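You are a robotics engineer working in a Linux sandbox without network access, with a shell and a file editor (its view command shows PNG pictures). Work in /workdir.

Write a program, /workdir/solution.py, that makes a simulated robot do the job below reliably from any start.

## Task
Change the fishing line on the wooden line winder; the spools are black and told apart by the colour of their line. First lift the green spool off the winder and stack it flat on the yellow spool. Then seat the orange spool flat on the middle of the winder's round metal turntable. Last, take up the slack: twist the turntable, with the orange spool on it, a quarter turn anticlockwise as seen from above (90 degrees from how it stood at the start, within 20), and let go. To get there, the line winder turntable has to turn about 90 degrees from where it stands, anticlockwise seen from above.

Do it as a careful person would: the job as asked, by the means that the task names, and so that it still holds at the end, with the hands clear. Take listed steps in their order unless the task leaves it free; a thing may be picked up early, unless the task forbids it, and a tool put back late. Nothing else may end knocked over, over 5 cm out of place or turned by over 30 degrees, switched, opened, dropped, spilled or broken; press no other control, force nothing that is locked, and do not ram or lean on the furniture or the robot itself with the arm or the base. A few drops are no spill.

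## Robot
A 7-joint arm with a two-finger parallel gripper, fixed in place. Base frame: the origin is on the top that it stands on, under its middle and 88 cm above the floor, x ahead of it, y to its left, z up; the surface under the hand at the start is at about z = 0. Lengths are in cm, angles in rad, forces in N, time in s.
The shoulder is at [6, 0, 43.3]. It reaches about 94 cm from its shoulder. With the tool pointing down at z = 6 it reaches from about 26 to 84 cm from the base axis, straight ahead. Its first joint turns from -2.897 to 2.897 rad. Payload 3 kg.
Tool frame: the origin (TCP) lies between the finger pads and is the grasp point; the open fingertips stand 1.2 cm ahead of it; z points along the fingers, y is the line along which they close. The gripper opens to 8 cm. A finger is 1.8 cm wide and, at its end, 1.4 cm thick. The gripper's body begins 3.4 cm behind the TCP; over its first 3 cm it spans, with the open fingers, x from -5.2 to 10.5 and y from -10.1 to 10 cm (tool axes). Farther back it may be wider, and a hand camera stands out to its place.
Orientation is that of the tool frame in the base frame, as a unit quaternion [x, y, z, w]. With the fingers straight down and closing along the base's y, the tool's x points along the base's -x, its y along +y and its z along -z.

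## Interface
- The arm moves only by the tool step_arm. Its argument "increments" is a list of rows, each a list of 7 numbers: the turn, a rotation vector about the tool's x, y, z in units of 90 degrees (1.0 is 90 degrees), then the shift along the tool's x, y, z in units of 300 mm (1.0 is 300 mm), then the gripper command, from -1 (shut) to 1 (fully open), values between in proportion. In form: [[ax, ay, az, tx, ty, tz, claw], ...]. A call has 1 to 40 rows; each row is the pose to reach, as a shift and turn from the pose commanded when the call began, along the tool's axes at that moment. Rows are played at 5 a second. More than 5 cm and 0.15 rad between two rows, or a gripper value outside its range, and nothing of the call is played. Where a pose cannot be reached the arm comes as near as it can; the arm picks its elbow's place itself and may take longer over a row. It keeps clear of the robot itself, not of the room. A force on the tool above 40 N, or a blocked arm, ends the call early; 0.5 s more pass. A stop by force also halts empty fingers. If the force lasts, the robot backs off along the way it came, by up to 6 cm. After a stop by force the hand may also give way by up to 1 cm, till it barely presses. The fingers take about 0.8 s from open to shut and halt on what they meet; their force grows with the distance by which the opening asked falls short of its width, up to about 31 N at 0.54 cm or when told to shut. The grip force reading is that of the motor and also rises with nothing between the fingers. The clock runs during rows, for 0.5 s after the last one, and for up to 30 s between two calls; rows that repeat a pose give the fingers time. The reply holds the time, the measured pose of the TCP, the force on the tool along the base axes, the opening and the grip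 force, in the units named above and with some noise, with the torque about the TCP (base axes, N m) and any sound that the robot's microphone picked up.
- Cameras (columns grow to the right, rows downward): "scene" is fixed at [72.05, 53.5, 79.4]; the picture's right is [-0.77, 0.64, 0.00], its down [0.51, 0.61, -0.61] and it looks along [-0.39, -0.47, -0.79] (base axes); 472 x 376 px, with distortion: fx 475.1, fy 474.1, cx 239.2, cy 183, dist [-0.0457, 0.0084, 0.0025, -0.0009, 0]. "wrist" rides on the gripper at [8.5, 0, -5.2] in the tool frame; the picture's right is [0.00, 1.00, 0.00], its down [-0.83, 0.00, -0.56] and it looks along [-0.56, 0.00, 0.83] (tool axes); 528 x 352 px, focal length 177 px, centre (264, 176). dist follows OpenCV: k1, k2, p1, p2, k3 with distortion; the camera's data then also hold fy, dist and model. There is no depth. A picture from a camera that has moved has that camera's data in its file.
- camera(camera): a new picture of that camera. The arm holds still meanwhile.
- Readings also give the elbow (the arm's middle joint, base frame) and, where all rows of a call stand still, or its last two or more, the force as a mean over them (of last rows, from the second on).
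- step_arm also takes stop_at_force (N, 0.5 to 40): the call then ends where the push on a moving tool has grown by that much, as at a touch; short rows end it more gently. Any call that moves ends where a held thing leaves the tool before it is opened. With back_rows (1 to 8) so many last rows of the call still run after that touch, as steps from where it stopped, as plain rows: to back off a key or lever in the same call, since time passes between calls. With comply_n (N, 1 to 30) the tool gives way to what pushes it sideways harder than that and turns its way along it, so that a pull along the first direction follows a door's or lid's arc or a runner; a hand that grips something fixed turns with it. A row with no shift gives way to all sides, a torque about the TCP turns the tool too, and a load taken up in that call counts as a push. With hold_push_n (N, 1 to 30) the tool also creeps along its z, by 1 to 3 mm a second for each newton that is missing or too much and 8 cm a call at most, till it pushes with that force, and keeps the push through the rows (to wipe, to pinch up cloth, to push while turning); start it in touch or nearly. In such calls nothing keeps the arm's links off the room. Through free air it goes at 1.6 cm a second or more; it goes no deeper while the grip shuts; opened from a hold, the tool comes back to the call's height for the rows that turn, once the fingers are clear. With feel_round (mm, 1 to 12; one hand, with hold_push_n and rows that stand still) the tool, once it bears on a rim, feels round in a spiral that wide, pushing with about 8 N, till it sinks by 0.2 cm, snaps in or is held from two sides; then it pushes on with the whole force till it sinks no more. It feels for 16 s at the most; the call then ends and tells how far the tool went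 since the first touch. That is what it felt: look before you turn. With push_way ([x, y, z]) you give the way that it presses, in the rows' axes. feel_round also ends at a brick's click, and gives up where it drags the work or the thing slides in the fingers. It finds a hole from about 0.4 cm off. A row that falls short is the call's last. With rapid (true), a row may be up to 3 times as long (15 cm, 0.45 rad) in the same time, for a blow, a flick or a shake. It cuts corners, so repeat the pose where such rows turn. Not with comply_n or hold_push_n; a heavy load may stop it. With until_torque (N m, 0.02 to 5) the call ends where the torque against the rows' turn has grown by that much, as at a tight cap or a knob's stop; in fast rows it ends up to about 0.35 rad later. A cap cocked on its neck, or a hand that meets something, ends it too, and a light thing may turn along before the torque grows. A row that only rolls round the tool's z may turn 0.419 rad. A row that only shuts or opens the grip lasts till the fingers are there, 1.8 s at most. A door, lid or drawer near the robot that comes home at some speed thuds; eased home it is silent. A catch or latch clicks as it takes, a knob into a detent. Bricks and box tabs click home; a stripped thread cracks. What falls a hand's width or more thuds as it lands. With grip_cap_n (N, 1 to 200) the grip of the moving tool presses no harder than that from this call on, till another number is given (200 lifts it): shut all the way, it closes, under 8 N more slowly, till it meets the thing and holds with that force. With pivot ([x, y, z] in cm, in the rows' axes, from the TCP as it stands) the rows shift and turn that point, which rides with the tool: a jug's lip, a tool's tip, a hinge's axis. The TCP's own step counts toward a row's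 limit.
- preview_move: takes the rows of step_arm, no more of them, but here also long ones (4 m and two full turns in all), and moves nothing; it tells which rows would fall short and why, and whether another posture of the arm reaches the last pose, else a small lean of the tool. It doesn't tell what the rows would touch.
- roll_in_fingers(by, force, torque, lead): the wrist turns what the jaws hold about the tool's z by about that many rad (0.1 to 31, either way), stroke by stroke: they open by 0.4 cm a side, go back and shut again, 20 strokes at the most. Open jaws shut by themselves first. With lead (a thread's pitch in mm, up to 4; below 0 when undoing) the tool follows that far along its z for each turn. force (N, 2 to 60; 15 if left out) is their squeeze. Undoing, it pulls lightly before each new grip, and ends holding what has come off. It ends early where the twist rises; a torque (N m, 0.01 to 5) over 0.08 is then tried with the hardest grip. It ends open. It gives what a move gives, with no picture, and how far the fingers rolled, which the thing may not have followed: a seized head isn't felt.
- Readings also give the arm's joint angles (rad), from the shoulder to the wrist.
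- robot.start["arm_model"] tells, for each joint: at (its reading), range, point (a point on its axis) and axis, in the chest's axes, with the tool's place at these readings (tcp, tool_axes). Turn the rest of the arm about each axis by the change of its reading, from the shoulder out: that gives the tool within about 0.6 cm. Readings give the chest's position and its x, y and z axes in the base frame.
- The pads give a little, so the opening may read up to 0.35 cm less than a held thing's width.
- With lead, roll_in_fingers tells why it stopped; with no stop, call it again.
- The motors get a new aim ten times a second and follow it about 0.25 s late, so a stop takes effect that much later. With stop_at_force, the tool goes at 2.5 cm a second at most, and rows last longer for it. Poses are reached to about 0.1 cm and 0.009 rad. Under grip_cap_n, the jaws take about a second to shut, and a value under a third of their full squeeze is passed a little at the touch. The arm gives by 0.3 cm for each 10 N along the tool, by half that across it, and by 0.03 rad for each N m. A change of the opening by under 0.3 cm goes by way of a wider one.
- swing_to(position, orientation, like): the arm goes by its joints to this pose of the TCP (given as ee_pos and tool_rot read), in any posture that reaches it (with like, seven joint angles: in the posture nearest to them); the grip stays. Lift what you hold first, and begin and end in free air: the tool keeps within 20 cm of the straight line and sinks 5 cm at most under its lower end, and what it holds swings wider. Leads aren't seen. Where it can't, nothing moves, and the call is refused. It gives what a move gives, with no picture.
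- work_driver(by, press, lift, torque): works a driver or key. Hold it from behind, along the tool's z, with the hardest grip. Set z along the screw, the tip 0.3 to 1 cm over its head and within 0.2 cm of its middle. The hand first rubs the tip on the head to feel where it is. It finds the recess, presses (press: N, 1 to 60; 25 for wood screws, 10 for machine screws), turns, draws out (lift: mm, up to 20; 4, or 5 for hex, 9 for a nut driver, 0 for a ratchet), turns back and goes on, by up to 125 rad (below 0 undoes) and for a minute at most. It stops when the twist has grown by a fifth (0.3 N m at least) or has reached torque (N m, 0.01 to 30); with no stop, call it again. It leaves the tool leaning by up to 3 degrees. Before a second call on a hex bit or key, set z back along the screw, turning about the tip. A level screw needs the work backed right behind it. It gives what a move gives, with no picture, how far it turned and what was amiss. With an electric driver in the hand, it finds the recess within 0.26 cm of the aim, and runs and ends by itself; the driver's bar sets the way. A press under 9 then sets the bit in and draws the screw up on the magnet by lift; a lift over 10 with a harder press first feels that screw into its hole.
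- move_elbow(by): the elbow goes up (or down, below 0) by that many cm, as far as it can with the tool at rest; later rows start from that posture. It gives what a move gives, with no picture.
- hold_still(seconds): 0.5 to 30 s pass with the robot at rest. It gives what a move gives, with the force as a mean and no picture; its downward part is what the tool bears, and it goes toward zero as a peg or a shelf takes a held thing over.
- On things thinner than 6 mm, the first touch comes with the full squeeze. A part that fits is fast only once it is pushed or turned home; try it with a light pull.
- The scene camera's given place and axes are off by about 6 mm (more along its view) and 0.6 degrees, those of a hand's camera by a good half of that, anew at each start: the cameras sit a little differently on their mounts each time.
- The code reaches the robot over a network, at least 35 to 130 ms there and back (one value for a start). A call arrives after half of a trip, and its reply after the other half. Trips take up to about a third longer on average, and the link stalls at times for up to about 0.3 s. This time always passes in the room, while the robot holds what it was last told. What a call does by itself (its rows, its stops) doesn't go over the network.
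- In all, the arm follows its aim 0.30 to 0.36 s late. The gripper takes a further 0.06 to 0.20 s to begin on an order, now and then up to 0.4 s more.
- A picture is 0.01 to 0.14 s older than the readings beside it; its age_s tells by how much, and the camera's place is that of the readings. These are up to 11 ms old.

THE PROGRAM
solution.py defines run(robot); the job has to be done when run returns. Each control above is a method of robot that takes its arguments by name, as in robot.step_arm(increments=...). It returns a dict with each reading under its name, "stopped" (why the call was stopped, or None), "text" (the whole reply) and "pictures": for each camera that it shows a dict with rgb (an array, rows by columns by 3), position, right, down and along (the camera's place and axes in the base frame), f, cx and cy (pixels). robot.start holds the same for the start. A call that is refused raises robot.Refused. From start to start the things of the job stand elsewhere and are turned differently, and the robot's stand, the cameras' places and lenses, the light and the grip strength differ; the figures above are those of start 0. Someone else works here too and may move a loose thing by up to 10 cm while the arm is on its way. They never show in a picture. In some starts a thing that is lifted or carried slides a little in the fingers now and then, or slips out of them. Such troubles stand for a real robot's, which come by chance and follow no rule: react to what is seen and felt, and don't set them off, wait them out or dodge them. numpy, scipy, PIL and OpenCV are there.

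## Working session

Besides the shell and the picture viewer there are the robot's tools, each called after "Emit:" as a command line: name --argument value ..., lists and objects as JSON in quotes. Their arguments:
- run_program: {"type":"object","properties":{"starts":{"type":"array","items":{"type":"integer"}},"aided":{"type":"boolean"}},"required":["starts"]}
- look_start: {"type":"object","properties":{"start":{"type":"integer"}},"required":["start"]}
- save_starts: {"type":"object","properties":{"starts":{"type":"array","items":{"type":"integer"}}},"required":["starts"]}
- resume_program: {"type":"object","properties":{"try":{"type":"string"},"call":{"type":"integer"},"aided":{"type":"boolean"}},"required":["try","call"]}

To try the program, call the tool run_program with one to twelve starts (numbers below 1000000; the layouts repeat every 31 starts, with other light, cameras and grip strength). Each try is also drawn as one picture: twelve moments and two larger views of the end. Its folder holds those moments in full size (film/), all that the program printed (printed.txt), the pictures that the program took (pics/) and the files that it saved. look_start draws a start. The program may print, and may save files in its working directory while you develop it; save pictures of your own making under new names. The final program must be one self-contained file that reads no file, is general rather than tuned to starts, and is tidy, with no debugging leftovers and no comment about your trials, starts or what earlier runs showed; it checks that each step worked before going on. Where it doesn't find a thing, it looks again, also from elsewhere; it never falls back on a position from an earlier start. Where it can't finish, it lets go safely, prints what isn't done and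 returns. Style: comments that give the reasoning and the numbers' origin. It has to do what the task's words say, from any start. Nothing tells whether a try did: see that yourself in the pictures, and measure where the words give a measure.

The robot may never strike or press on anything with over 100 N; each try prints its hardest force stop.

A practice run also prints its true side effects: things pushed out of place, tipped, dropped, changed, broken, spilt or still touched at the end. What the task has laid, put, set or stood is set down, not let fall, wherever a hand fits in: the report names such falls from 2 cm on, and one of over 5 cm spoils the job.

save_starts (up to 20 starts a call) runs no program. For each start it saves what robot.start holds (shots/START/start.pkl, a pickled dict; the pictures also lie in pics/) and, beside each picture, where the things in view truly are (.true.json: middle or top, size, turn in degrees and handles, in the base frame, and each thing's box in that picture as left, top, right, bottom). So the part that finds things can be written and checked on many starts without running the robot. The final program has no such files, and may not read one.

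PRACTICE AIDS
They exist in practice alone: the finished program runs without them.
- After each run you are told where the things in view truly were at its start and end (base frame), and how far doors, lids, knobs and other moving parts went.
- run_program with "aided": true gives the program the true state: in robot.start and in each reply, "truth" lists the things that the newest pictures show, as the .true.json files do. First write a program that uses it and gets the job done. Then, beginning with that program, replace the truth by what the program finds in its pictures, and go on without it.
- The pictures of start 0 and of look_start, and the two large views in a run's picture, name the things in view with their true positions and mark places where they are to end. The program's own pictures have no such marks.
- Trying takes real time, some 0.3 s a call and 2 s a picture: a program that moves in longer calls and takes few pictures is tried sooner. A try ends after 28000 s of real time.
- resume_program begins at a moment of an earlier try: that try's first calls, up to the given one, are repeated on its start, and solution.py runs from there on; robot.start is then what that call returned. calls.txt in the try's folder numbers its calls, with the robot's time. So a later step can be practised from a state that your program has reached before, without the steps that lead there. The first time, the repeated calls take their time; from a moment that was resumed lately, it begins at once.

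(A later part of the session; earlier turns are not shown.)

Emit:
run_program --starts '[35,17,45,2,3,5,7,8,22,24,26,67]' --aided true

```text
start 35: the program ran to its end; ended at 321 s after 747 calls; force stops 0; side effects: none; picture: runs/020_start35/film.png
truly, at the start (base frame, cm): line spool middle [52.9, 9.0, 3.5], turned 136.0 degrees; line spool middle [22.0, 16.3, 1.2], turned -92.0 degrees; line spool middle [45.8, 33.0, 1.2], turned 53.0 degrees; line winder's spool seat top [53.7, 9.9, 2.3], turned -135.0 degrees; line winder turntable middle [53.7, 9.9, 2.1], turned to -0.0 degrees (shut 0.0, open 360.0); line winder crank middle [36.8, -0.1, 14.0], turned to -0.0 degrees (shut 0.0, open 360.0); lure drawer middle [13.2, -30.2, 23.4], slid to 0.0 (shut 0.0, open 17.0); spool drawer middle [13.2, -30.2, 14.2], slid to 0.0 (shut 0.0, open 17.0)
truly, at the end (base frame, cm): line spool middle [22.0, 16.4, 3.6], turned -141.0 degrees; line spool middle [22.0, 16.3, 1.2], turned -92.0 degrees; line spool middle [53.8, 10.2, 3.5], turned 98.0 degrees; line winder's spool seat top [53.7, 9.9, 2.3], turned -47.0 degrees; line winder turntable middle [53.7, 9.9, 2.1], turned to 87.8 degrees (shut 0.0, open 360.0); line winder crank middle [36.8, -0.1, 14.0], turned to -0.0 degrees (shut 0.0, open 360.0); empty can middle [74.3, 24.7, 5.8], turned -175.0 degrees; empty can middle [65.1, 33.9, 5.8], turned -75.0 degrees; empty can middle [81.4, 31.7, 5.8], turned 135.0 degrees; empty can middle [72.2, 40.9, 5.8], turned -125.0 degrees
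truly, parts that move: line winder turntable turns from 0 (shut) to 360 (open) degrees: -0 at the start, -9.7 to 87.9 on the way, 87.8 at the end; line winder crank turns from 0 (shut) to 360 (open) degrees: -0 at the start, -0 to -0 on the way, -0 at the end; lure drawer slides from 0 (shut) to 170 (open) mm: 0 at the start, 0 to 0 on the way, 0 at the end; spool drawer slides from 0 (shut) to 170 (open) mm: 0 at the start, 0 to 0 on the way, 0 at the end
Trying again: the hand met something.
Trying again: the hand met something.
Trying again: the hand met something.
Trying again: the hand met something.
Trying again: the hand met something.
Trying again: the hand met something.
Trying again: no side of the place is in reach.
Trying again: no side of the place is in reach.
Trying again: no side of the place is in reach.
Trying again: no side of the place is in reach.
Trying again: no side of the place is in reach.
Trying again: no side of the place is in reach.
Trying again: no side of the place is in reach.
Trying again: no side of the place is in reach.
Trying again: no side of the place is in reach.
Trying again: no side of the place is in reach.
Stopped: it did not work in ten tries. Not done: check that the stack still stands.
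calls 747 previews 586 pics 55 sim 321 real 972 slips 0 searches 1

start 17: the program ran to its end; ended at 182 s after 157 calls; force stops 0; side effects: none; picture: runs/020_start17/film.png
truly, at the start (base frame, cm): line spool middle [31.0, 50.0, 3.5], turned 180.0 degrees; line spool middle [-0.8, 31.3, 1.2], turned -82.0 degrees; line spool middle [1.3, 52.0, 1.2], turned -67.0 degrees; line winder's spool seat top [31.0, 50.0, 2.3], turned -90.0 degrees; line winder turntable middle [31.0, 50.0, 2.1], turned to -0.0 degrees (shut 0.0, open 360.0)
truly, at the end (base frame, cm): line spool middle [-0.8, 31.3, 3.6], turned 29.0 degrees; line spool middle [-0.8, 31.3, 1.2], turned -82.0 degrees; line spool middle [30.8, 49.9, 3.5], turned -130.0 degrees; line winder's spool seat top [31.0, 50.0, 2.3], turned 0.0 degrees; line winder turntable middle [31.0, 50.0, 2.1], turned to 90.4 degrees (shut 0.0, open 360.0); line winder crank middle [26.1, 31.0, 14.0], turned to -0.0 degrees (shut 0.0, open 360.0)
truly, parts that move: line winder turntable turns from 0 (shut) to 360 (open) degrees: -0 at the start, -0.1 to 91.6 on the way, 90.4 at the end; line winder crank turns from 0 (shut) to 360 (open) degrees: -0 at the start, -0 to -0 on the way, -0 at the end
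Done; the turntable has turned 90 degrees.
calls 157 previews 43 pics 40 sim 182 real 452 slips 1 searches 1

start 45: the program ran to its end; ended at 170 s after 175 calls; force stops 0; side effects: none; picture: runs/020_start45/film.png
truly, at the start (base frame, cm): line spool middle [50.0, -36.0, 3.5], turned 90.0 degrees; line spool middle [25.2, -5.0, 1.2], turned 74.0 degrees; line spool middle [51.8, -16.7, 1.2], turned 129.0 degrees; line winder's spool seat top [50.0, -36.0, 2.3], turned 180.0 degrees; line winder turntable middle [50.0, -36.0, 2.1], turned to -0.0 degrees (shut 0.0, open 360.0); empty can middle [75.0, -18.4, 5.8], turned -120.0 degrees; empty can middle [75.0, -31.4, 5.8], turned 140.0 degrees; empty can middle [85.0, -18.4, 5.8], turned -170.0 degrees
truly, at the end (base frame, cm): line spool middle [25.1, -4.8, 3.6], turned 95.0 degrees; line spool middle [25.2, -5.0, 1.2], turned 74.0 degrees; line spool middle [50.0, -36.0, 3.5], turned -63.0 degrees; line winder's spool seat top [50.0, -36.0, 2.3], turned -90.0 degrees; line winder turntable middle [50.0, -36.0, 2.1], turned to 89.8 degrees (shut 0.0, open 360.0); empty can middle [75.0, -18.4, 5.8], turned -120.0 degrees; empty can middle [75.0, -31.4, 5.8], turned 140.0 degrees
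truly, parts that move: line winder turntable turns from 0 (shut) to 360 (open) degrees: -0 at the start, -0.9 to 90.6 on the way, 89.8 at the end; line winder crank turns from 0 (shut) to 360 (open) degrees: -0 at the start, -0 to -0 on the way, -0 at the end; sinker drawer slides from 0 (shut) to 170 (open) mm: 0 at the start, 0 to 0 on the way, 0 at the end; spool drawer slides from 0 (shut) to 170 (open) mm: 0 at the start, 0 to 0 on the way, 0 at the end
Trying again: the hand met something.
Done; the turntable has turned 91 degrees.
calls 175 previews 61 pics 41 sim 170 real 412 slips 1 searches 0

start 2: the program ran to its end; ended at 280 s after 263 calls; force stops 0; side effects: none; picture: runs/020_start2/film.png
truly, at the start (base frame, cm): line spool middle [64.3, 13.4, 3.5], turned 135.0 degrees; line spool middle [35.6, 20.6, 1.2], turned 86.0 degrees; line spool middle [56.6, 38.8, 1.2], turned 97.0 degrees; line winder's spool seat top [64.3, 13.4, 2.3], turned -135.0 degrees; line winder turntable middle [64.3, 13.4, 2.1], turned to -0.0 degrees (shut 0.0, open 360.0); line winder crank middle [47.4, 3.5, 14.0], turned to -0.0 degrees (shut 0.0, open 360.0); lure drawer middle [23.8, -26.7, 23.4], slid to 0.0 (shut 0.0, open 17.0); spool drawer middle [23.8, -26.7, 14.2], slid to 0.0 (shut 0.0, open 17.0); sinker drawer middle [23.8, -26.7, 5.0], slid to 0.0 (shut 0.0, open 17.0); snorkel middle [65.0, 0.9, 60.8], turned -135.0 degrees
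truly, at the end (base frame, cm): line spool middle [35.5, 20.7, 3.6], turned -124.0 degrees; line spool middle [35.6, 20.6, 1.2], turned 86.0 degrees; line spool middle [63.8, 12.2, 3.5], turned 66.0 degrees; line winder's spool seat top [64.3, 13.4, 2.3], turned -172.0 degrees; line winder turntable middle [64.3, 13.4, 2.1], turned to -37.0 degrees (shut 0.0, open 360.0); line winder crank middle [47.4, 3.5, 14.0], turned to -0.0 degrees (shut 0.0, open 360.0)
truly, parts that move: line winder turntable turns from 0 (shut) to 360 (open) degrees: -0 at the start, -37 to 89.3 on the way, -37 at the end; line winder crank turns from 0 (shut) to 360 (open) degrees: -0 at the start, -0 to -0 on the way, -0 at the end; lure drawer slides from 0 (shut) to 170 (open) mm: 0 at the start, 0 to 0 on the way, 0 at the end; spool drawer slides from 0 (shut) to 170 (open) mm: 0 at the start, 0 to 0 on the way, 0 at the end; sinker drawer slides from 0 (shut) to 170 (open) mm: 0 at the start, 0 to 0 on the way, 0 at the end
Done; the turntable has turned 89 degrees.
calls 263 previews 82 pics 58 sim 280 real 603 slips 5 searches 3

start 3: the program ran to its end; ended at 164 s after 143 calls; force stops 0; side effects: none; picture: runs/020_start3/film.png
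truly, at the start (base frame, cm): line spool middle [57.3, 6.4, 3.5], turned 135.0 degrees; line spool middle [25.4, 25.7, 1.2], turned -138.0 degrees; line spool middle [44.5, 22.1, 1.2], turned 109.0 degrees; line winder's spool seat top [57.3, 6.4, 2.3], turned -135.0 degrees; line winder turntable middle [57.3, 6.4, 2.1], turned to -0.0 degrees (shut 0.0, open 360.0); line winder crank middle [40.4, -3.6, 14.0], turned to -0.0 degrees (shut 0.0, open 360.0); empty can middle [67.5, 31.5, 5.8], turned -75.0 degrees; empty can middle [76.7, 22.3, 5.8], turned -175.0 degrees
truly, at the end (base frame, cm): line spool middle [25.2, 25.6, 3.6], turned 119.0 degrees; line spool middle [25.4, 25.6, 1.2], turned -139.0 degrees; line spool middle [57.3, 6.4, 3.5], turned -97.0 degrees; line winder's spool seat top [57.3, 6.4, 2.3], turned -43.0 degrees; line winder turntable middle [57.3, 6.4, 2.1], turned to 91.9 degrees (shut 0.0, open 360.0); line winder crank middle [40.4, -3.6, 14.0], turned to -0.0 degrees (shut 0.0, open 360.0)
truly, parts that move: line winder turntable turns from 0 (shut) to 360 (open) degrees: -0 at the start, -0 to 91.9 on the way, 91.9 at the end; line winder crank turns from 0 (shut) to 360 (open) degrees: -0 at the start, -0 to -0 on the way, -0 at the end
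Done; the turntable has turned 90 degrees.
calls 143 previews 38 pics 38 sim 164 real 403 slips 0 searches 1

start 5: the program ran to its end; ended at 1195 s after 1142 calls; force stops 0; side effects: none; picture: runs/020_start5/film.png
truly, at the start (base frame, cm): line spool middle [64.3, 13.4, 3.5], turned 135.0 degrees; line spool middle [32.5, 23.9, 1.2], turned -40.0 degrees; line spool middle [56.6, 28.2, 1.2], turned 135.0 degrees; line winder's spool seat top [64.3, 13.4, 2.3], turned -135.0 degrees; line winder turntable middle [64.3, 13.4, 2.1], turned to -0.0 degrees (shut 0.0, open 360.0)
truly, at the end (base frame, cm): line spool middle [61.1, 34.0, 1.2], turned -163.0 degrees; line spool middle [32.5, 23.9, 1.2], turned -40.0 degrees; line spool middle [64.9, 14.7, 3.5], turned -21.0 degrees; line winder's spool seat top [64.3, 13.4, 2.3], turned 35.0 degrees; line winder turntable middle [64.3, 13.4, 2.1], turned to 170.5 degrees (shut 0.0, open 360.0); empty can middle [77.1, 36.0, 5.8], turned -75.0 degrees; empty can middle [84.2, 43.1, 5.8], turned -125.0 degrees; line winder crank middle [47.4, 3.5, 14.0], turned to -0.0 degrees (shut 0.0, open 360.0)
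truly, parts that move: line winder turntable turns from 0 (shut) to 360 (open) degrees: -0 at the start, -30.1 to 170.5 on the way, 170.5 at the end; line winder crank turns from 0 (shut) to 360 (open) degrees: -0 at the start, -0 to -0 on the way, -0 at the end
Trying again: the spool could not be brought over its place.
Trying again: the spool could not be brought over its place.
Trying again: the spool could not be brought over its place.
Trying again: the spool could not be brought over its place.
Trying again: the spool could not be brought over its place.
Trying again: the spool could not be brought over its place.
Trying again: the spool could not be brought over its place.
Trying again: the spool could not be brought over its place.
Trying again: the spool could not be brought over its place.
Trying again: the spool could not be brought over its place.
Stopped: it did not work in ten tries. Not done: check that the stack still stands.
calls 1142 previews 498 pics 337 sim 1194 real 2641 slips 0 searches 81

start 7: the program ran to its end; ended at 172 s after 163 calls; force stops 0; side effects: none; picture: runs/020_start7/film.png
truly, at the start (base frame, cm): line spool middle [61.2, 8.7, 3.5], turned -127.0 degrees; line spool middle [27.8, 18.2, 1.2], turned 106.0 degrees; line spool middle [51.8, 34.9, 1.2], turned 99.0 degrees; line winder's spool seat top [60.8, 9.9, 2.3], turned -135.0 degrees; line winder turntable middle [60.8, 9.9, 2.1], turned to -0.0 degrees (shut 0.0, open 360.0); line winder crank middle [43.9, -0.1, 14.0], turned to -0.0 degrees (shut 0.0, open 360.0); empty can middle [66.0, 40.1, 5.8], turned -75.0 degrees; empty can middle [75.2, 30.9, 5.8], turned -175.0 degrees
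truly, at the end (base frame, cm): line spool middle [27.7, 18.2, 3.6], turned -155.0 degrees; line spool middle [27.8, 18.2, 1.2], turned 106.0 degrees; line spool middle [60.6, 10.1, 3.5], turned -106.0 degrees; line winder's spool seat top [60.8, 9.9, 2.3], turned -43.0 degrees; line winder turntable middle [60.8, 9.9, 2.1], turned to 92.1 degrees (shut 0.0, open 360.0); line winder crank middle [43.9, -0.1, 14.0], turned to -0.0 degrees (shut 0.0, open 360.0); empty can middle [66.0, 40.1, 5.8], turned -75.0 degrees
truly, parts that move: line winder turntable turns from 0 (shut) to 360 (open) degrees: -0 at the start, -0.4 to 92.2 on the way, 92.1 at the end; line winder crank turns from 0 (shut) to 360 (open) degrees: -0 at the start, -0 to -0 on the way, -0 at the end
Done; the turntable has turned 90 degrees.
calls 163 previews 46 pics 41 sim 172 real 428 slips 1 searches 0

start 8: the program ran to its end; ended at 147 s after 133 calls; force stops 0; side effects: none; picture: runs/020_start8/film.png
truly, at the start (base frame, cm): line spool middle [60.8, 9.9, 3.5], turned 135.0 degrees; line spool middle [23.0, 32.0, 1.2], turned -104.0 degrees; line spool middle [36.1, 37.1, 1.2], turned 35.0 degrees; line winder's spool seat top [60.8, 9.9, 2.3], turned -135.0 degrees; line winder turntable middle [60.8, 9.9, 2.1], turned to -0.0 degrees (shut 0.0, open 360.0); empty can middle [58.7, 47.4, 5.8], turned -75.0 degrees; empty can middle [67.9, 38.2, 5.8], turned -175.0 degrees; empty can middle [65.8, 54.4, 5.8], turned -125.0 degrees; line winder crank middle [43.9, -0.1, 14.0], turned to -0.0 degrees (shut 0.0, open 360.0); empty can middle [75.0, 45.3, 5.8], turned 135.0 degrees
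truly, at the end (base frame, cm): line spool middle [22.9, 32.0, 3.6], turned 135.0 degrees; line spool middle [23.0, 32.0, 1.2], turned -104.0 degrees; line spool middle [60.9, 9.9, 3.5], turned -166.0 degrees; line winder's spool seat top [60.8, 9.9, 2.3], turned -49.0 degrees; line winder turntable middle [60.8, 9.9, 2.1], turned to 86.3 degrees (shut 0.0, open 360.0); line winder crank middle [43.9, -0.1, 14.0], turned to -0.0 degrees (shut 0.0, open 360.0); empty can middle [58.7, 47.4, 5.8], turned -75.0 degrees
truly, parts that move: line winder turntable turns from 0 (shut) to 360 (open) degrees: -0 at the start, -0.1 to 88.5 on the way, 86.3 at the end; line winder crank turns from 0 (shut) to 360 (open) degrees: -0 at the start, -0 to -0 on the way, -0 at the end
Done; the turntable has turned 88 degrees.
calls 133 previews 34 pics 36 sim 146 real 346 slips 0 searches 0

start 22: the program ran to its end; ended at 674 s after 723 calls; force stops 0; side effects: none; picture: runs/020_start22/film.png
truly, at the start (base frame, cm): line spool middle [53.7, 9.9, 3.5], turned 135.0 degrees; line spool middle [15.2, 31.0, 1.2], turned 176.0 degrees; line spool middle [31.7, 40.5, 1.2], turned -149.0 degrees; line winder's spool seat top [53.7, 9.9, 2.3], turned -135.0 degrees; line winder turntable middle [53.7, 9.9, 2.1], turned to -0.0 degrees (shut 0.0, open 360.0); line winder crank middle [36.8, -0.1, 14.0], turned to -0.0 degrees (shut 0.0, open 360.0); lure drawer middle [13.2, -30.2, 23.4], slid to 0.0 (shut 0.0, open 17.0)
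truly, at the end (base frame, cm): line spool middle [15.4, 31.0, 3.6], turned -103.0 degrees; line spool middle [15.2, 31.0, 1.2], turned 176.0 degrees; line spool middle [53.9, 9.6, 3.5], turned -136.0 degrees; line winder's spool seat top [53.7, 9.9, 2.3], turned -45.0 degrees; line winder turntable middle [53.7, 9.9, 2.1], turned to 90.4 degrees (shut 0.0, open 360.0); empty can middle [49.1, 49.9, 5.8], turned -75.0 degrees; line winder crank middle [36.8, -0.1, 14.0], turned to -0.0 degrees (shut 0.0, open 360.0); empty can middle [58.3, 40.7, 5.8], turned -175.0 degrees
truly, parts that move: line winder turntable turns from 0 (shut) to 360 (open) degrees: -0 at the start, -1 to 91.3 on the way, 90.4 at the end; line winder crank turns from 0 (shut) to 360 (open) degrees: -0 at the start, -0 to -0 on the way, -0 at the end; lure drawer slides from 0 (shut) to 170 (open) mm: 0 at the start, 0 to 0 on the way, 0 at the end; can crusher ram slides from -1 (shut) to 105 (open) mm: 104 at the start, 104 to 104 on the way, 104 at the end
#89 the forearm leant on something, up to 23 N
#110 the forearm leant on something, up to 43 N
#130 the forearm leant on something, up to 28 N
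#150 the forearm leant on something, up to 21 N
Trying again: the spool could not be brought over its place.
#249 the forearm leant on something, up to 7 N
#253 the forearm leant on something, up to 8 N
Trying again: the spool could not be brought over its place.
Trying again: the spool could not be brought over its place.
Done; the turntable has turned 90 degrees.
calls 723 previews 318 pics 200 sim 674 real 1585 slips 0 searches 24

start 24: the program ran to its end; ended at 153 s after 130 calls; force stops 0; side effects: none; picture: runs/020_start24/film.png
truly, at the start (base frame, cm): line spool middle [53.7, 9.9, 3.5], turned 135.0 degrees; line spool middle [23.8, 25.1, 1.2], turned 40.0 degrees; line spool middle [48.5, 22.2, 1.2], turned 135.0 degrees; line winder's spool seat top [53.7, 9.9, 2.3], turned -135.0 degrees; line winder turntable middle [53.7, 9.9, 2.1], turned to -0.0 degrees (shut 0.0, open 360.0)
truly, at the end (base frame, cm): line spool middle [23.7, 25.2, 3.6], turned 118.0 degrees; line spool middle [23.8, 25.1, 1.2], turned 40.0 degrees; line spool middle [53.8, 9.8, 3.5], turned 129.0 degrees; line winder's spool seat top [53.7, 9.9, 2.3], turned -47.0 degrees; line winder turntable middle [53.7, 9.9, 2.1], turned to 87.7 degrees (shut 0.0, open 360.0); line winder crank middle [36.8, -0.1, 14.0], turned to -0.0 degrees (shut 0.0, open 360.0)
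truly, parts that move: line winder turntable turns from 0 (shut) to 360 (open) degrees: -0 at the start, -0.5 to 88.3 on the way, 87.7 at the end; line winder crank turns from 0 (shut) to 360 (open) degrees: -0 at the start, -0 to -0 on the way, -0 at the end
Done; the turntable has turned 88 degrees.
calls 130 previews 35 pics 35 sim 153 real 373 slips 0 searches 0

start 26: the program ran to its end; ended at 149 s after 147 calls; force stops 0; side effects: none; picture: runs/020_start26/film.png
truly, at the start (base frame, cm): line spool middle [64.3, 13.4, 3.5], turned 135.0 degrees; line spool middle [32.8, 29.3, 1.2], turned 148.0 degrees; line spool middle [47.2, 41.3, 1.2], turned 8.0 degrees; line winder's spool seat top [64.3, 13.4, 2.3], turned -135.0 degrees; line winder turntable middle [64.3, 13.4, 2.1], turned to -0.0 degrees (shut 0.0, open 360.0); line winder crank middle [47.4, 3.5, 14.0], turned to -0.0 degrees (shut 0.0, open 360.0)
truly, at the end (base frame, cm): line spool middle [32.7, 29.2, 3.6], turned 136.0 degrees; line spool middle [32.8, 29.3, 1.2], turned 148.0 degrees; line spool middle [64.4, 13.4, 3.5], turned 146.0 degrees; line winder's spool seat top [64.3, 13.4, 2.3], turned -45.0 degrees; line winder turntable middle [64.3, 13.4, 2.1], turned to 89.9 degrees (shut 0.0, open 360.0); line winder crank middle [47.4, 3.5, 14.0], turned to -0.0 degrees (shut 0.0, open 360.0); empty can middle [59.9, 53.2, 5.8], turned -75.0 degrees; empty can middle [69.1, 44.1, 5.8], turned -175.0 degrees
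truly, parts that move: line winder turntable turns from 0 (shut) to 360 (open) degrees: -0 at the start, -1 to 90 on the way, 89.9 at the end; line winder crank turns from 0 (shut) to 360 (open) degrees: -0 at the start, -0 to -0 on the way, -0 at the end
Done; the turntable has turned 89 degrees.
calls 147 previews 40 pics 38 sim 149 real 359 slips 1 searches 0

start 67: the program ran to its end; ended at 149 s after 130 calls; force stops 0; side effects: none; picture: runs/020_start67/film.png
truly, at the start (base frame, cm): line spool middle [64.3, 13.4, 3.5], turned 135.0 degrees; line spool middle [32.5, 23.9, 1.2], turned -40.0 degrees; line spool middle [56.6, 28.2, 1.2], turned 135.0 degrees; line winder's spool seat top [64.3, 13.4, 2.3], turned -135.0 degrees; line winder turntable middle [64.3, 13.4, 2.1], turned to -0.0 degrees (shut 0.0, open 360.0); lure drawer middle [23.8, -26.7, 23.4], slid to 0.0 (shut 0.0, open 17.0); spool drawer middle [23.8, -26.7, 14.2], slid to 0.0 (shut 0.0, open 17.0); line winder crank middle [47.4, 3.5, 14.0], turned to -0.0 degrees (shut 0.0, open 360.0); sinker drawer middle [23.8, -26.7, 5.0], slid to 0.0 (shut 0.0, open 17.0)
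truly, at the end (base frame, cm): line spool middle [32.5, 23.7, 3.6], turned 136.0 degrees; line spool middle [32.5, 23.9, 1.2], turned -40.0 degrees; line spool middle [64.5, 13.3, 3.5], turned -85.0 degrees; line winder's spool seat top [64.3, 13.4, 2.3], turned -50.0 degrees; line winder turntable middle [64.3, 13.4, 2.1], turned to 85.0 degrees (shut 0.0, open 360.0); line winder crank middle [47.4, 3.5, 14.0], turned to -0.0 degrees (shut 0.0, open 360.0)
truly, parts that move: line winder turntable turns from 0 (shut) to 360 (open) degrees: -0 at the start, -0.3 to 87.2 on the way, 85 at the end; lure drawer slides from 0 (shut) to 170 (open) mm: 0 at the start, 0 to 0 on the way, 0 at the end; spool drawer slides from 0 (shut) to 170 (open) mm: 0 at the start, 0 to 0 on the way, 0 at the end; line winder crank turns from 0 (shut) to 360 (open) degrees: -0 at the start, -0 to -0 on the way, -0 at the end; sinker drawer slides from 0 (shut) to 170 (open) mm: 0 at the start, 0 to 0 on the way, 0 at the end
Done; the turntable has turned 88 degrees.
calls 130 previews 34 pics 36 sim 149 real 363 slips 0 searches 0
```

```bash
cd /workdir && cat > tmp/tr.sh <<'E'
#!/bin/bash
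# compact trace: tmp/tr.sh run first last
grep -v '^reaches NO' runs/$1/trace.txt | sed -n "$2,$3p" | sed -E 's/^move (#[0-9]+) t[0-9]+ .*-> /\1 /; s/ stop_at_force/ sf/; s/ w(7\.9.|8\.0.)//; s/ F\[ ?-?[01] +-?[01] +-?[01]\]//; s/ +/ /g; s/ j7 [-0-9.]+//' | cut -c1-${4:-200}
E
chmod +x tmp/tr.sh; tmp/tr.sh 020_start2 45 200 | grep -v 'turn hold_push\|^set_grip 1'
```

```text
seat_orange [] raised Slipped()
#77 (54.9 26.7 8.0 222) L5 W-31 j5 0.4 step
#80 (53.5 25.2 8.0 222) L5 W-31 j5 0.4 
look #81 orange[56.04 30.66 2.4 ] e[0.14 0.16 0. ]
#84 (54.5 29.3 7.9 222) L5 W-32 j5 0.4 
look #85 orange[56.03 30.55 2.4 ] e[0.13 0.05 0. ]
#86 (56.0 30.6 2.0 222) L5 W-31 j5 0.4 sf
set_grip -1 w6.17
#88 (56.1 30.6 6.6 222) w6.17 L5 W-32 j5 0.4 step
#91 (54.4 23.2 6.6 232) w6.17 L4 W-29 j5 0.3 
#93 (64.4 13.6 6.5 233) w6.17 L4 W-23 j5 0.3 
look #94 orange[64.38 13.49 6.98] e[ 0.08 -0.01 0.08]
#95 (64.5 13.7 6.6 233) w6.17 L4 W-23 j5 0.3 
#96 (64.6 13.7 4.3 232) w6.17 L4 W-22 j5 0.3 TOUCH sf
#98 (64.5 13.6 8.0 232) L4 W-23 j5 0.3 step
seat_orange False
#101 (62.6 13.5 8.0 182) L7 W-26 j5 0.5 
look #102 orange[64.56 13.6 4.7 ] e[ 0.06 -0. -0. ]
seat_orange True
#105 (62.6 13.5 8.0 183) L7 W-26 j5 0.5 
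look #106 orange[64.56 13.58 4.7 ] e[ 0.06 -0.02 -0. ]
seat_orange True
#109 (62.5 13.4 8.0 183) L7 W-26 j5 0.5 
look #110 orange[64.6 13.62 4.7 ] e[ 0.1 0.02 -0. ]
lean_to 14.1 -> 13.2 W-31
#113 (64.6 13.7 4.3 182) L13 W-30 j5 0.9 sf
set_grip -1 w6.21
turn_shown hand 0 est -1 peak -1 contrast 0.08
turn_shown hand 15 est 17 peak 3 contrast 0.09
turn_shown hand 30 est 33 peak 3 contrast 0.08
turn_shown hand 45 est 47 peak 1 contrast 0.10
turn_shown hand 60 est 62 peak 2 contrast 0.07
turn_shown hand 75 est 75 peak -2 contrast 0.09
turn_shown hand 90 est 90 peak -2 contrast 0.06
#128 (64.6 13.6 4.3 272) w6.21 F[0 0 3] L6 W-24 j5 0.5 
#130 (64.6 13.6 8.1 273) L6 W-25 j5 0.4 step
turn_shown hand 90 est 89 peak -2 contrast 0.10
twist False
twist True
#134 (64.7 11.7 8.0 272) L6 W-23 j5 0.5 
look #135 green[34.84 20.38 4.7 ] e[-0.66 -0.22 -0.1 ] orange[64.63 13.66 4.7 ] e[ 0.03 0.06 -0. ] yellow[34.57 21.03 2.4 ] e[-1.03 0.43 0. ]
seat_orange True
#138 (54.4 23.1 14.9 272) L6 W-32 j5 0.4 
#140 (35.1 18.5 8.1 272) F[ 0 0 -2] L2 W-31 j5 0.7 
look #141 green[35.44 20.77 4.7 ] e[-0.06 0.17 -0.1 ]
#144 (35.5 18.8 8.0 272) L2 W-31 j5 0.7 
look #145 green[35.47 20.79 4.7 ] e[-0.03 0.19 -0.1 ] orange[35.56 20.64 2.4 ] e[-0.04 0.04 0. ]
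#146 (35.4 20.8 4.4 272) L1 W-30 j5 0.7 sf
set_grip -1 w6.17
#148 (35.4 20.8 6.6 272) w6.17 L2 W-32 j5 0.7 step
#152 (62.1 33.1 6.7 226) w6.22 L9 W-35 j5 0.6 
look #153 green[61.96 33.05 7.16] e[0.06 0.05 0.16]
#156 (54.4 23.3 6.6 274) w6.22 L6 W-31 j5 0.5 
#158 (68.0 16.2 6.8 275) w6.22 F[3 9 4] L6 W-24 j5 0.5 
look #159 green[67.87 15.73 7.29] e[-0.03 -0.27 0.19]
lean_to 10.7 -> 9.6 W-27
#163 (68.2 18.0 6.6 322) w6.22 L7 W-25 j5 0.5 
look #164 orange[63.61 12.06 4.7 ] e[-0.19 -0.14 -0. ] green[68.39 17.7 7.07] e[ 0.09 -0.1 0.17]
#167 (54.5 23.3 6.6 322) w6.22 L7 W-32 j5 0.6 sf
#169 (41.3 26.1 6.6 322) w6.22 L6 W-36 j5 0.7 
look #170 green[41.51 25.84 7.08] e[ 0.11 -0.06 0.18]
#173 (59.1 34.4 6.6 348) w6.22 L5 W-33 j5 0.4 
look #174 green[59.38 34.23 7.05] e[ 0.08 -0.07 0.15]
move [[[52.6, 34.8, 6.6, 6.1], [54.0, 43.2, 6.6, 6.1]], 2.0] raised Slipped()
search ['yellow'] raised Slipped()
stack_green [] raised Slipped()
#179 (54.0 43.2 8.0 348) L5 W-37 j5 0.4 step
#182 (55.3 41.8 8.0 311) L7 W-38 j5 0.5 
look #183 green[53.93 41.46 2.4 ] e[-0.07 -0.04 0. ]
#186 (55.4 40.0 8.0 311) L7 W-38 j5 0.5 
look #187 green[53.93 41.51 2.4 ] e[-0.07 0.01 0. ]
#188 (53.9 41.5 2.1 311) L7 W-38 j5 0.5 sf
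set_grip -1 w6.19
#190 (53.9 41.5 6.6 311) w6.19 L7 W-38 j5 0.5 step
#194 (42.3 25.2 6.6 311) w6.19 L6 W-35 j5 0.7 
look #195 green[42.44 25.17 7.07] e[0.14 0.07 0.17]
#198 (62.1 33.2 6.5 226) w6.19 L12 W-38 j5 0.8 
look #199 green[62. 33.07 7. ] e[-0. -0.03 0.1 ]
#202 (62.6 21.7 6.7 344) w6.19 L6 W-27 j5 0.4 
look #203 orange[63.82 12. 4.7 ] e[ 0.02 -0.2 -0. ] green[62.76 21.65 7.18] e[ 0.16 -0.05 0.08]
move [[[60.8, 24.1, 6.6, 6.0], [59.0, 34.5, 6.6, 6.1]], 2.0] raised Slipped()
search ['yellow'] raised Slipped()
stack_green [] raised Slipped()
#208 (59.0 34.6 8.0 348) L5 W-33 j5 0.4 step
#211 (58.1 32.7 8.0 243) L11 W-39 j5 0.8 
look #212 green[60.13 38.41 2.4 ] e[0.13 0.21 0. ]
#215 (58.2 38.0 8.0 195) L13 W-42 j5 0.9 
look #216 green[60.11 38.32 2.4 ] e[0.11 0.12 0. ]
#217 (60.1 38.3 2.1 195) L12 W-40 j5 0.9 sf
set_grip -1 w6.19
move [[[60.1, 38.3, 6.6, 3.4]]] raised Slipped()
stack_green [] raised Slipped()
#221 (60.1 38.3 8.0 195) L13 W-41 j5 0.9 step
#224 (58.2 37.7 8.1 195) L13 W-42 j5 0.9 
look #225 green[60.42 37.25 2.4 ] e[0.12 0.05 0. ]
#228 (58.5 36.8 7.9 195) L13 W-42 j5 0.9 
look #229 green[60.4 37.25 2.4 ] e[0.1 0.05 0. ]
#230 (60.3 37.2 2.1 195) L12 W-40 j5 0.9 sf
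set_grip -1 w6.23
#232 (60.3 37.2 6.6 195) w6.23 L13 W-40 j5 0.9 step
move [[[47.8, 26.0, 6.6, 2.7], [35.3, 14.8, 6.6, 2.7]], 2.0] raised Slipped()
search ['yellow'] raised Slipped()
stack_green [] raised Slipped()
#238 (49.5 27.5 8.1 158) L17 W-45 j5 1.1 step
#241 (47.7 28.1 8.0 158) L16 W-45 j5 1.1 
look #242 green[53.89 31.31 2.4 ] e[0.29 0.11 0. ] orange[64.22 11.98 4.7 ] e[ 0.42 -0.22 -0. ] yellow[35.56 20.66 2.4 ] e[-0.04 0.06 0. ]
#245 (52.0 32.0 8.0 158) L16 W-45 j5 1.1 
look #246 green[53.68 31.26 2.4 ] e[0.08 0.06 0. ] orange[63.93 12.04 4.7 ] e[ 0.13 -0.16 -0. ]
#247 (53.7 31.3 2.0 158) L16 W-43 j5 1.1 sf
set_grip -1 w6.24
#249 (53.7 31.3 6.6 158) w6.24 L16 W-44 j5 1.1 step
#252 (35.6 20.6 6.7 158) w6.18 L15 W-46 j5 1.5 
look #253 yellow[35.6 20.66 2.4 ] e[0. 0.06 0. ] green[35.63 20.68 7.11] e[ 0.13 -0.02 0.11]
#254 (35.5 20.6 6.5 158) w6.18 L15 W-46 j5 1.6 
#255 (35.6 20.6 4.5 158) w6.18 L16 W-46 j5 1.6 TOUCH sf
#257 (35.6 20.6 8.0 158) L15 W-45 j5 1.5 step
stack_green False
#260 (33.7 21.3 8.1 158) L14 W-46 j5 1.5 
look #261 green[35.74 20.62 4.7 ] e[ 0.24 -0.08 -0.1 ] yellow[35.69 20.62 2.4 ] e[0.09 0.02 0. ]
stack_green True
#263 (34.6 22.0 23.9 158) L12 W-47 j5 0.7 
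```

```bash
cd /workdir && echo == 5; tmp/tr.sh 020_start5 13 200 | grep -v 'turn hold_push\|^set_grip 1\|^turn_shown' | grep -n 'look\|survey\|stack_green\|seat_orange\|twist\|measure\|search' | head -24 | cut -c1-210; echo == 22;  tmp/tr.sh 020_start22 13 75 | grep -v 'turn hold_push\|^set_grip 1\|^turn_shown' | cut -c1-190
```

```text
== 5
2:survey seat [65. 13.2 2.3] along 228 {'orange': [56.9, 28.0, 2.4], 'green': [64.2, 13.2, 4.7]}
11:look #49 orange[56.48 28.26 2.4 ] e[-0.12 0.06 0. ] yellow[32.48 23.87 2.4 ] e[-0.02 -0.03 0. ]
12:search yellow
13:measure_turntable True seat [64.39 13.38 2.3 ] phase 15 shift [ 0.37 0.13 -0.26]
16:look #55 green[64.39 13.4 4.7 ] e[ 0.09 0. -0. ] orange[56.57 28.47 2.4 ] e[-0.03 0.27 0. ]
22:look #64 yellow[32.57 23.85 2.4 ] e[ 0.07 -0.05 0. ] green[32.56 23.96 6.91] e[ 0.16 -0.04 0.01]
26:stack_green False
28:look #72 green[32.61 23.78 4.7 ] e[ 0.21 -0.02 -0.1 ] orange[56.75 28.25 2.4 ] e[0.15 0.05 0. ] yellow[32.56 23.87 2.4 ] e[ 0.06 -0.03 0. ]
29:stack_green True
31:look #76 orange[56.68 28.18 2.4 ] e[ 0.08 -0.02 0. ]
37:look #85 orange[64.47 13.43 7.03] e[0.07 0.03 0.13]
41:seat_orange False
43:look #93 orange[64.43 13.29 4.7 ] e[ 0.03 -0.11 -0. ]
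44:seat_orange True
46:look #97 orange[64.43 13.32 4.7 ] e[ 0.03 -0.08 -0. ]
47:seat_orange True
49:look #101 orange[64.44 13.33 4.7 ] e[ 0.04 -0.07 -0. ]
55:twist False
56:twist True
58:look #126 green[31.28 24.61 4.7 ] e[-1.12 0.81 -0.1 ] orange[64.55 13.32 4.7 ] e[-0.05 -0.08 -0. ] yellow[32.59 23.45 2.4 ] e[ 0.09 -0.45 0. ]
59:seat_orange True
62:look #132 green[32.45 24.04 4.7 ] e[ 0.05 0.24 -0.1 ] orange[32.62 23.87 2.4 ] e[ 0.12 -0.03 0. ]
64:look #136 green[32.42 24. 4.7 ] e[ 0.02 0.2 -0.1 ] orange[32.62 23.87 2.4 ] e[ 0.12 -0.03 0. ]
69:look #144 green[64.29 25.88 7.54] e[-0.01 -0.42 0.74]
== 22
#25 (31.8 26.9 23.9 153) L1 W0 j5 0.1 
survey seat [54.3 10.1 2.3] along 224 {'yellow': [15.8, 31.3, 2.4], 'orange': [31.4, 40.2, 2.4], 'green': [53.3, 10.0, 4.7]}
#28 (45.3 20.8 15.1 109) L-1 W-21 j5 -0.1 
lean_to 7.0 -> 6.9 W-28
#32 (52.9 11.7 8.0 108) L8 W-21 j5 0.7 
#35 (51.4 11.0 8.0 154) L5 W-18 j5 0.5 
lean_to 10.5 -> 9.6 W-23
#39 (51.5 9.3 8.0 199) L7 W-19 j5 0.6 sf
#42 (56.8 6.6 12.9 133) L11 W-23 j5 0.8 
measure_turntable True seat [53.84 9.94 2.3 ] phase 15 shift [-0.66 0.01 0.16]
#46 (51.9 9.9 8.2 181) L8 W-20 j5 0.7 
look #47 green[53.84 9.94 4.7 ] e[ 0.14 0.04 -0. ]
#48 (53.9 9.9 4.3 181) L8 W-19 j5 0.8 sf
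set_grip -1 w6.17
#50 (53.9 9.9 6.6 181) w6.17 L8 W-19 j5 0.7 step
#53 (44.8 20.6 6.5 181) w6.17 L7 W-26 j5 0.8 
#55 (15.7 31.4 6.5 212) w6.17 L-0 W-37 j5 0.9 
look #56 yellow[15.24 31.09 2.4 ] e[0.04 0.09 0. ] green[15.77 31.4 6.89] e[0.17 0.1 0.09]
#59 (15.2 31.0 6.7 303) w6.17 L-0 W-37 j5 0.2 
look #60 orange[32.08 40.77 2.4 ] e[0.38 0.27 0. ] green[15.22 30.95 7.08] e[0.02 0.05 0.08]
#63 (21.0 34.9 6.6 303) w6.17 L0 W-35 j5 0.1 
look #64 orange[31.9 40.77 2.4 ] e[0.2 0.27 0. ] green[21.08 34.83 7.04] e[-0.02 0.03 0.14]
#68 (59.6 15.7 6.7 339) w6.17 L-4 W-10 j5 -0.3 
look #69 green[59.67 15.62 7.13] e[-0.03 0.02 0.13]
#72 (23.0 37.6 6.6 378) w6.17 L-3 W-32 j5 -0.5 
look #73 green[23.14 37.61 7.08] e[0.04 0.01 0.08]
#76 (17.9 46.4 6.6 378) w6.17 L-4 W-36 j5 -0.4 
look #77 orange[31.9 40.41 2.4 ] e[ 0.2 -0.09 0. ] yellow[15.24 30.86 2.4 ] e[ 0.04 -0.14 0. ] green[17.94 46.38 6.95] e[-0.06 -0.02 0.05]
search yellow
#80 (15.4 30.9 6.5 303) w6.17 L-0 W-37 j5 0.1 
look #81 orange[32.05 40.81 2.4 ] e[0.35 0.31 0. ] green[15.33 30.93 6.94] e[-0.07 0.13 0.14]
#84 (21.1 34.7 6.6 303) w6.17 L0 W-35 j5 0.0 
look #85 orange[31.97 40.72 2.4 ] e[0.27 0.22 0. ] green[21.17 34.62 7.02] e[-0.03 0.02 0.12]
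NOTE the forearm leant on something, up to 23 N
#89 (59.3 15.5 6.8 339) w6.17 L-4 W-10 j5 -0.4 
look #90 green[59.37 15.42 7.14] e[-0.03 0.02 0.04]
#93 (22.9 37.5 6.8 378) w6.17 L-3 W-32 j5 -0.5 
look #94 green[22.94 37.53 7.14] e[-0.06 0.03 0.04]
#97 (18.1 46.2 6.7 378) w6.17 L-4 W-35 j5 -0.5 
look #98 orange[31.92 40.41 2.4 ] e[ 0.22 -0.09 0. ] yellow[15.21 30.82 2.4 ] e[ 0.01 -0.18 0. ] green[18.24 46.15 7.05] e[ 0.04 -0.15 0.05]
search yellow
#101 (15.3 30.8 6.6 303) w6.17 L-0 W-37 j5 0.0 
look #102 orange[31.99 40.83 2.4 ] e[0.29 0.33 0. ] green[15.35 30.82 7.03] e[0.05 0.12 0.13]
#105 (21.2 34.6 6.6 303) w6.17 L0 W-35 j5 -0.0 
look #106 orange[31.92 40.76 2.4 ] e[0.22 0.26 0. ] green[21.2 34.55 7. ] e[-0. 0.05 0.1 ]
NOTE the forearm leant on something, up to 43 N
move [[[24.3, 33.1, 6.6, 5.6], [59.4, 15.6, 6.6, 5.9]], 2.0] raised Blocked('stopped in row 24: the arm was blocked (forearm on something outside); the commanded pose is now the measured one
#113 (23.0 37.5 6.6 378) w6.17 L-3 W-32 j5 -0.5 
look #114 green[23.14 37.51 7.08] e[0.04 0.01 0.08]
#117 (18.0 46.1 6.7 378) w6.17 L-4 W-36 j5 -0.4 
look #118 orange[31.86 40.33 2.4 ] e[ 0.16 -0.17 0. ] yellow[15.16 30.9 2.4 ] e[-0.04 -0.1 0. ] green[18.03 46.13 7.11] e[-0.07 0.03 0.11]
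search yellow
#121 (15.1 31.1 6.4 303) w6.17 L-0 W-38 j5 0.1 
look #122 orange[31.99 40.82 2.4 ] e[0.29 0.32 0. ] green[15.17 31.04 6.88] e[-0.03 0.04 0.08]
#125 (21.0 34.6 6.6 303) w6.17 L-0 W-35 j5 -0.0 
look #126 orange[31.99 40.71 2.4 ] e[0.29 0.21 0. ] green[21.08 34.52 7. ] e[-0.02 -0.08 0.1 ]
NOTE the forearm leant on something, up to 28 N
move [[[24.2, 33.1, 6.6, 5.6], [59.4, 15.6, 6.6, 5.9]], 2.0] raised Blocked('stopped in row 24: the arm was blocked (forearm on something outside); the commanded pose is now the measured one
#133 (23.0 37.6 6.6 377) w6.17 L-3 W-33 j5 -0.5 
look #134 green[23.06 37.65 7.01] e[-0.04 -0.05 0.01]
#137 (18.0 46.1 6.5 377) w6.17 L-3 W-36 j5 -0.4 
look #138 orange[31.9 40.38 2.4 ] e[ 0.2 -0.12 0. ] yellow[15.23 30.86 2.4 ] e[ 0.03 -0.14 0. ] green[18.1 46.09 6.89] e[ 0. -0.11 0.09]
search yellow
```

```bash
cd /workdir && echo == 35;  tmp/tr.sh 020_start35 13 135 | grep -v 'turn hold_push\|^set_grip 1\|^turn_shown' | cut -c1-170 | head -90
```

```text
== 35
#25 (38.3 20.4 23.9 139) L1 W0 j5 0.1 
survey seat [53.3 11.1 2.3] along 236 {'orange': [45.8, 33.0, 2.4], 'yellow': [21.9, 16.1, 2.4], 'green': [52.7, 8.8, 4.7]}
#28 (42.3 19.8 15.0 121) L-2 W-23 j5 -0.2 
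lean_to 7.0 -> 6.8 W-31
#32 (51.8 10.6 8.0 121) L9 W-23 j5 0.8 sf
#35 (51.0 9.6 8.1 155) F[ 3 -1 0] L6 W-21 j5 0.6 TOUCH sf
#36 (51.4 10.1 7.9 140) L7 W-22 j5 0.7 
measure_turntable [] raised Blocked('the hand met something')
#38 (51.6 10.4 8.0 120) L8 W-23 j5 0.8 sf
#41 (51.0 9.6 8.1 156) F[2 0 0] L6 W-20 j5 0.6 TOUCH sf
#42 (51.1 9.9 7.9 143) L7 W-22 j5 0.7 
measure_turntable [] raised Blocked('the hand met something')
#44 (51.8 10.5 8.1 120) L8 W-23 j5 0.8 sf
#47 (51.0 9.8 8.1 151) F[ 3 0 -1] L6 W-21 j5 0.6 TOUCH sf
#48 (51.4 10.1 8.0 137) L7 W-22 j5 0.7 
measure_turntable [] raised Blocked('the hand met something')
#50 (51.7 10.6 8.0 121) L8 W-23 j5 0.8 sf
#53 (51.0 9.6 8.1 155) F[ 3 1 -1] L5 W-20 j5 0.6 TOUCH sf
#54 (51.2 10.1 7.9 140) L7 W-21 j5 0.7 
measure_turntable [] raised Blocked('the hand met something')
#56 (51.6 10.5 8.1 120) L8 W-23 j5 0.8 sf
#59 (51.1 9.6 8.0 154) F[2 0 0] L5 W-20 j5 0.6 TOUCH sf
#60 (51.2 10.0 8.1 140) L6 W-22 j5 0.6 
measure_turntable [] raised Blocked('the hand met something')
#62 (51.6 10.5 8.0 120) L7 W-22 j5 0.7 sf
#65 (50.9 9.4 8.0 163) F[3 0 0] L5 W-20 j5 0.5 TOUCH sf
#66 (51.1 9.7 8.0 148) L5 W-21 j5 0.6 
measure_turntable [] raised Blocked('the hand met something')
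#68 (51.6 10.5 8.0 120) L7 W-22 j5 0.7 sf
#71 (50.9 9.4 7.9 165) F[0 4 0] L4 W-19 j5 0.5 sf
lean_to 10.5 -> 10.9 W-25
#76 (51.0 7.8 8.0 210) L8 W-22 j5 0.8 sf
#79 (56.5 6.6 13.0 146) L13 W-25 j5 0.9 sf
measure_turntable True seat [53.66 10.24 2.3 ] phase 15 shift [ 0.32 0.33 -0.1 ]
lean_to 16.8 -> 15.8 W-29
#84 (52.9 7.1 8.1 270) L8 W-22 j5 0.8 sf
look #85 green[52.67 8.98 4.7 ] e[-0.23 -0.02 -0. ] yellow[21.05 16.74 2.4 ] e[-0.95 0.44 0. ]
#86 (52.6 9.0 4.2 270) L8 W-21 j5 0.8 sf
set_grip -1 w6.20
#88 (52.6 9.0 6.7 270) w6.20 F[-1 -1 -2] L8 W-22 j5 0.8 step
#91 (42.5 18.9 6.6 270) w6.20 L6 W-28 j5 0.9 sf
#93 (21.1 16.6 6.6 347) w6.20 L-5 W-25 j5 0.5 sf
look #94 green[21.02 16.54 7.16] e[-0.08 -0.06 0.06]
#97 (27.9 15.5 6.5 258) w6.20 L-8 W-18 j5 1.0 sf
look #98 green[27.74 15.48 7.1 ] e[-0.16 -0.02 0.1 ]
#102 (42.6 18.9 6.7 340) w6.20 L3 W-25 j5 0.5 
lean_to 7.0 -> 6.7 W-29
#105 (56.4 15.5 6.6 340) w6.20 L9 W-25 j5 0.7 
look #106 green[56.32 15.46 7.12] e[-0.08 -0.04 0.12]
#109 (42.6 18.9 6.6 340) w6.20 L7 W-28 j5 0.9 
#111 (33.3 23.4 6.6 340) w6.20 L4 W-31 j5 1.1 
look #112 orange[45.85 33.1 2.4 ] e[0.05 0.1 0. ] green[33.23 23.34 7.17] e[-0.07 -0.06 0.17]
#115 (28.3 31.9 6.7 340) w6.20 L6 W-39 j5 1.0 
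look #116 yellow[21.66 15.9 2.4 ] e[-0.34 -0.4 0. ] green[28.27 31.89 7.21] e[-0.03 -0.11 0.11]
search yellow
#119 (21.7 16.1 6.7 355) w6.20 L-9 W-21 j5 0.7 sf
look #120 yellow[22.04 16.27 2.4 ] e[ 0.04 -0.03 0. ] green[21.62 16.01 7.23] e[ 0.02 -0.09 0.13]
#123 (22.2 16.4 6.6 355) w6.20 L-9 W-21 j5 0.7 
look #124 yellow[22.02 16.3 2.4 ] e[ 0.02 -0. 0. ] green[22.13 16.29 7.17] e[ 0.03 -0.11 0.17]
#125 (22.0 16.3 6.7 355) w6.20 L-8 W-21 j5 0.7 
#126 (22.0 16.4 4.3 355) w6.20 L-5 W-24 j5 0.4 TOUCH sf
#128 (22.0 16.3 8.0 355) L-5 W-24 j5 0.6 step
stack_green False
#131 (24.0 16.1 8.0 355) L-5 W-24 j5 0.6 
look #132 green[21.69 16.4 4.7 ] e[-0.31 0. -0.1 ] yellow[22. 16.27 2.4 ] e[ 0. -0.03 0. ]
#135 (23.7 16.3 8.0 355) L-4 W-24 j5 0.6 
look #136 green[21.69 16.32 4.7 ] e[-0.31 -0.08 -0.1 ] yellow[22.05 16.27 2.4 ] e[ 0.05 -0.03 0. ]
stack_green True
#140 (47.6 32.1 7.9 329) L7 W-33 j5 0.6 
look #141 green[19.95 15.7 4.7 ] e[-2.05 -0.7 -0.1 ] orange[45.63 32.93 2.4 ] e[-0.17 -0.07 0. ] yellow[21.26 15.88 2.4 ] e[-0.74 -0.42 0. ]
#142 (45.7 32.9 2.0 329) L7 W-33 j5 0.7 sf
set_grip -1 w6.18
#144 (45.6 32.9 6.7 329) w6.18 L8 W-34 j5 0.7 step
#147 (42.6 18.8 6.5 231) w6.18 L12 W-34 j5 1.2 
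#149 (53.5 10.3 6.6 231) w6.18 L14 W-28 j5 1.1 
look #150 orange[53.29 10.27 7.11] e[-0.21 -0.03 0.21]
#151 (54.0 10.3 6.5 232) w6.18 L14 W-28 j5 1.1 
#152 (54.0 10.3 4.3 232) w6.18 L14 W-27 j5 1.1 TOUCH sf
#154 (53.9 10.3 8.0 231) L14 W-28 j5 1.0 step
seat_orange False
#157 (51.7 9.8 8.0 192) L16 W-30 j5 1.2 
look #158 orange[53.8 10.35 4.7 ] e[-0.2 0.05 -0. ]
seat_orange True
#161 (51.8 9.9 8.0 192) L16 W-30 j5 1.2 
look #162 orange[53.81 10.37 4.7 ] e[-0.19 0.07 -0. ]
seat_orange True
#165 (51.9 9.9 8.0 192) L16 W-30 j5 1.2 
look #166 orange[53.84 10.37 4.7 ] e[-0.16 0.07 -0. ]
#167 (53.8 10.4 4.3 192) L16 W-28 j5 1.2 sf
set_grip -1 w6.22
```

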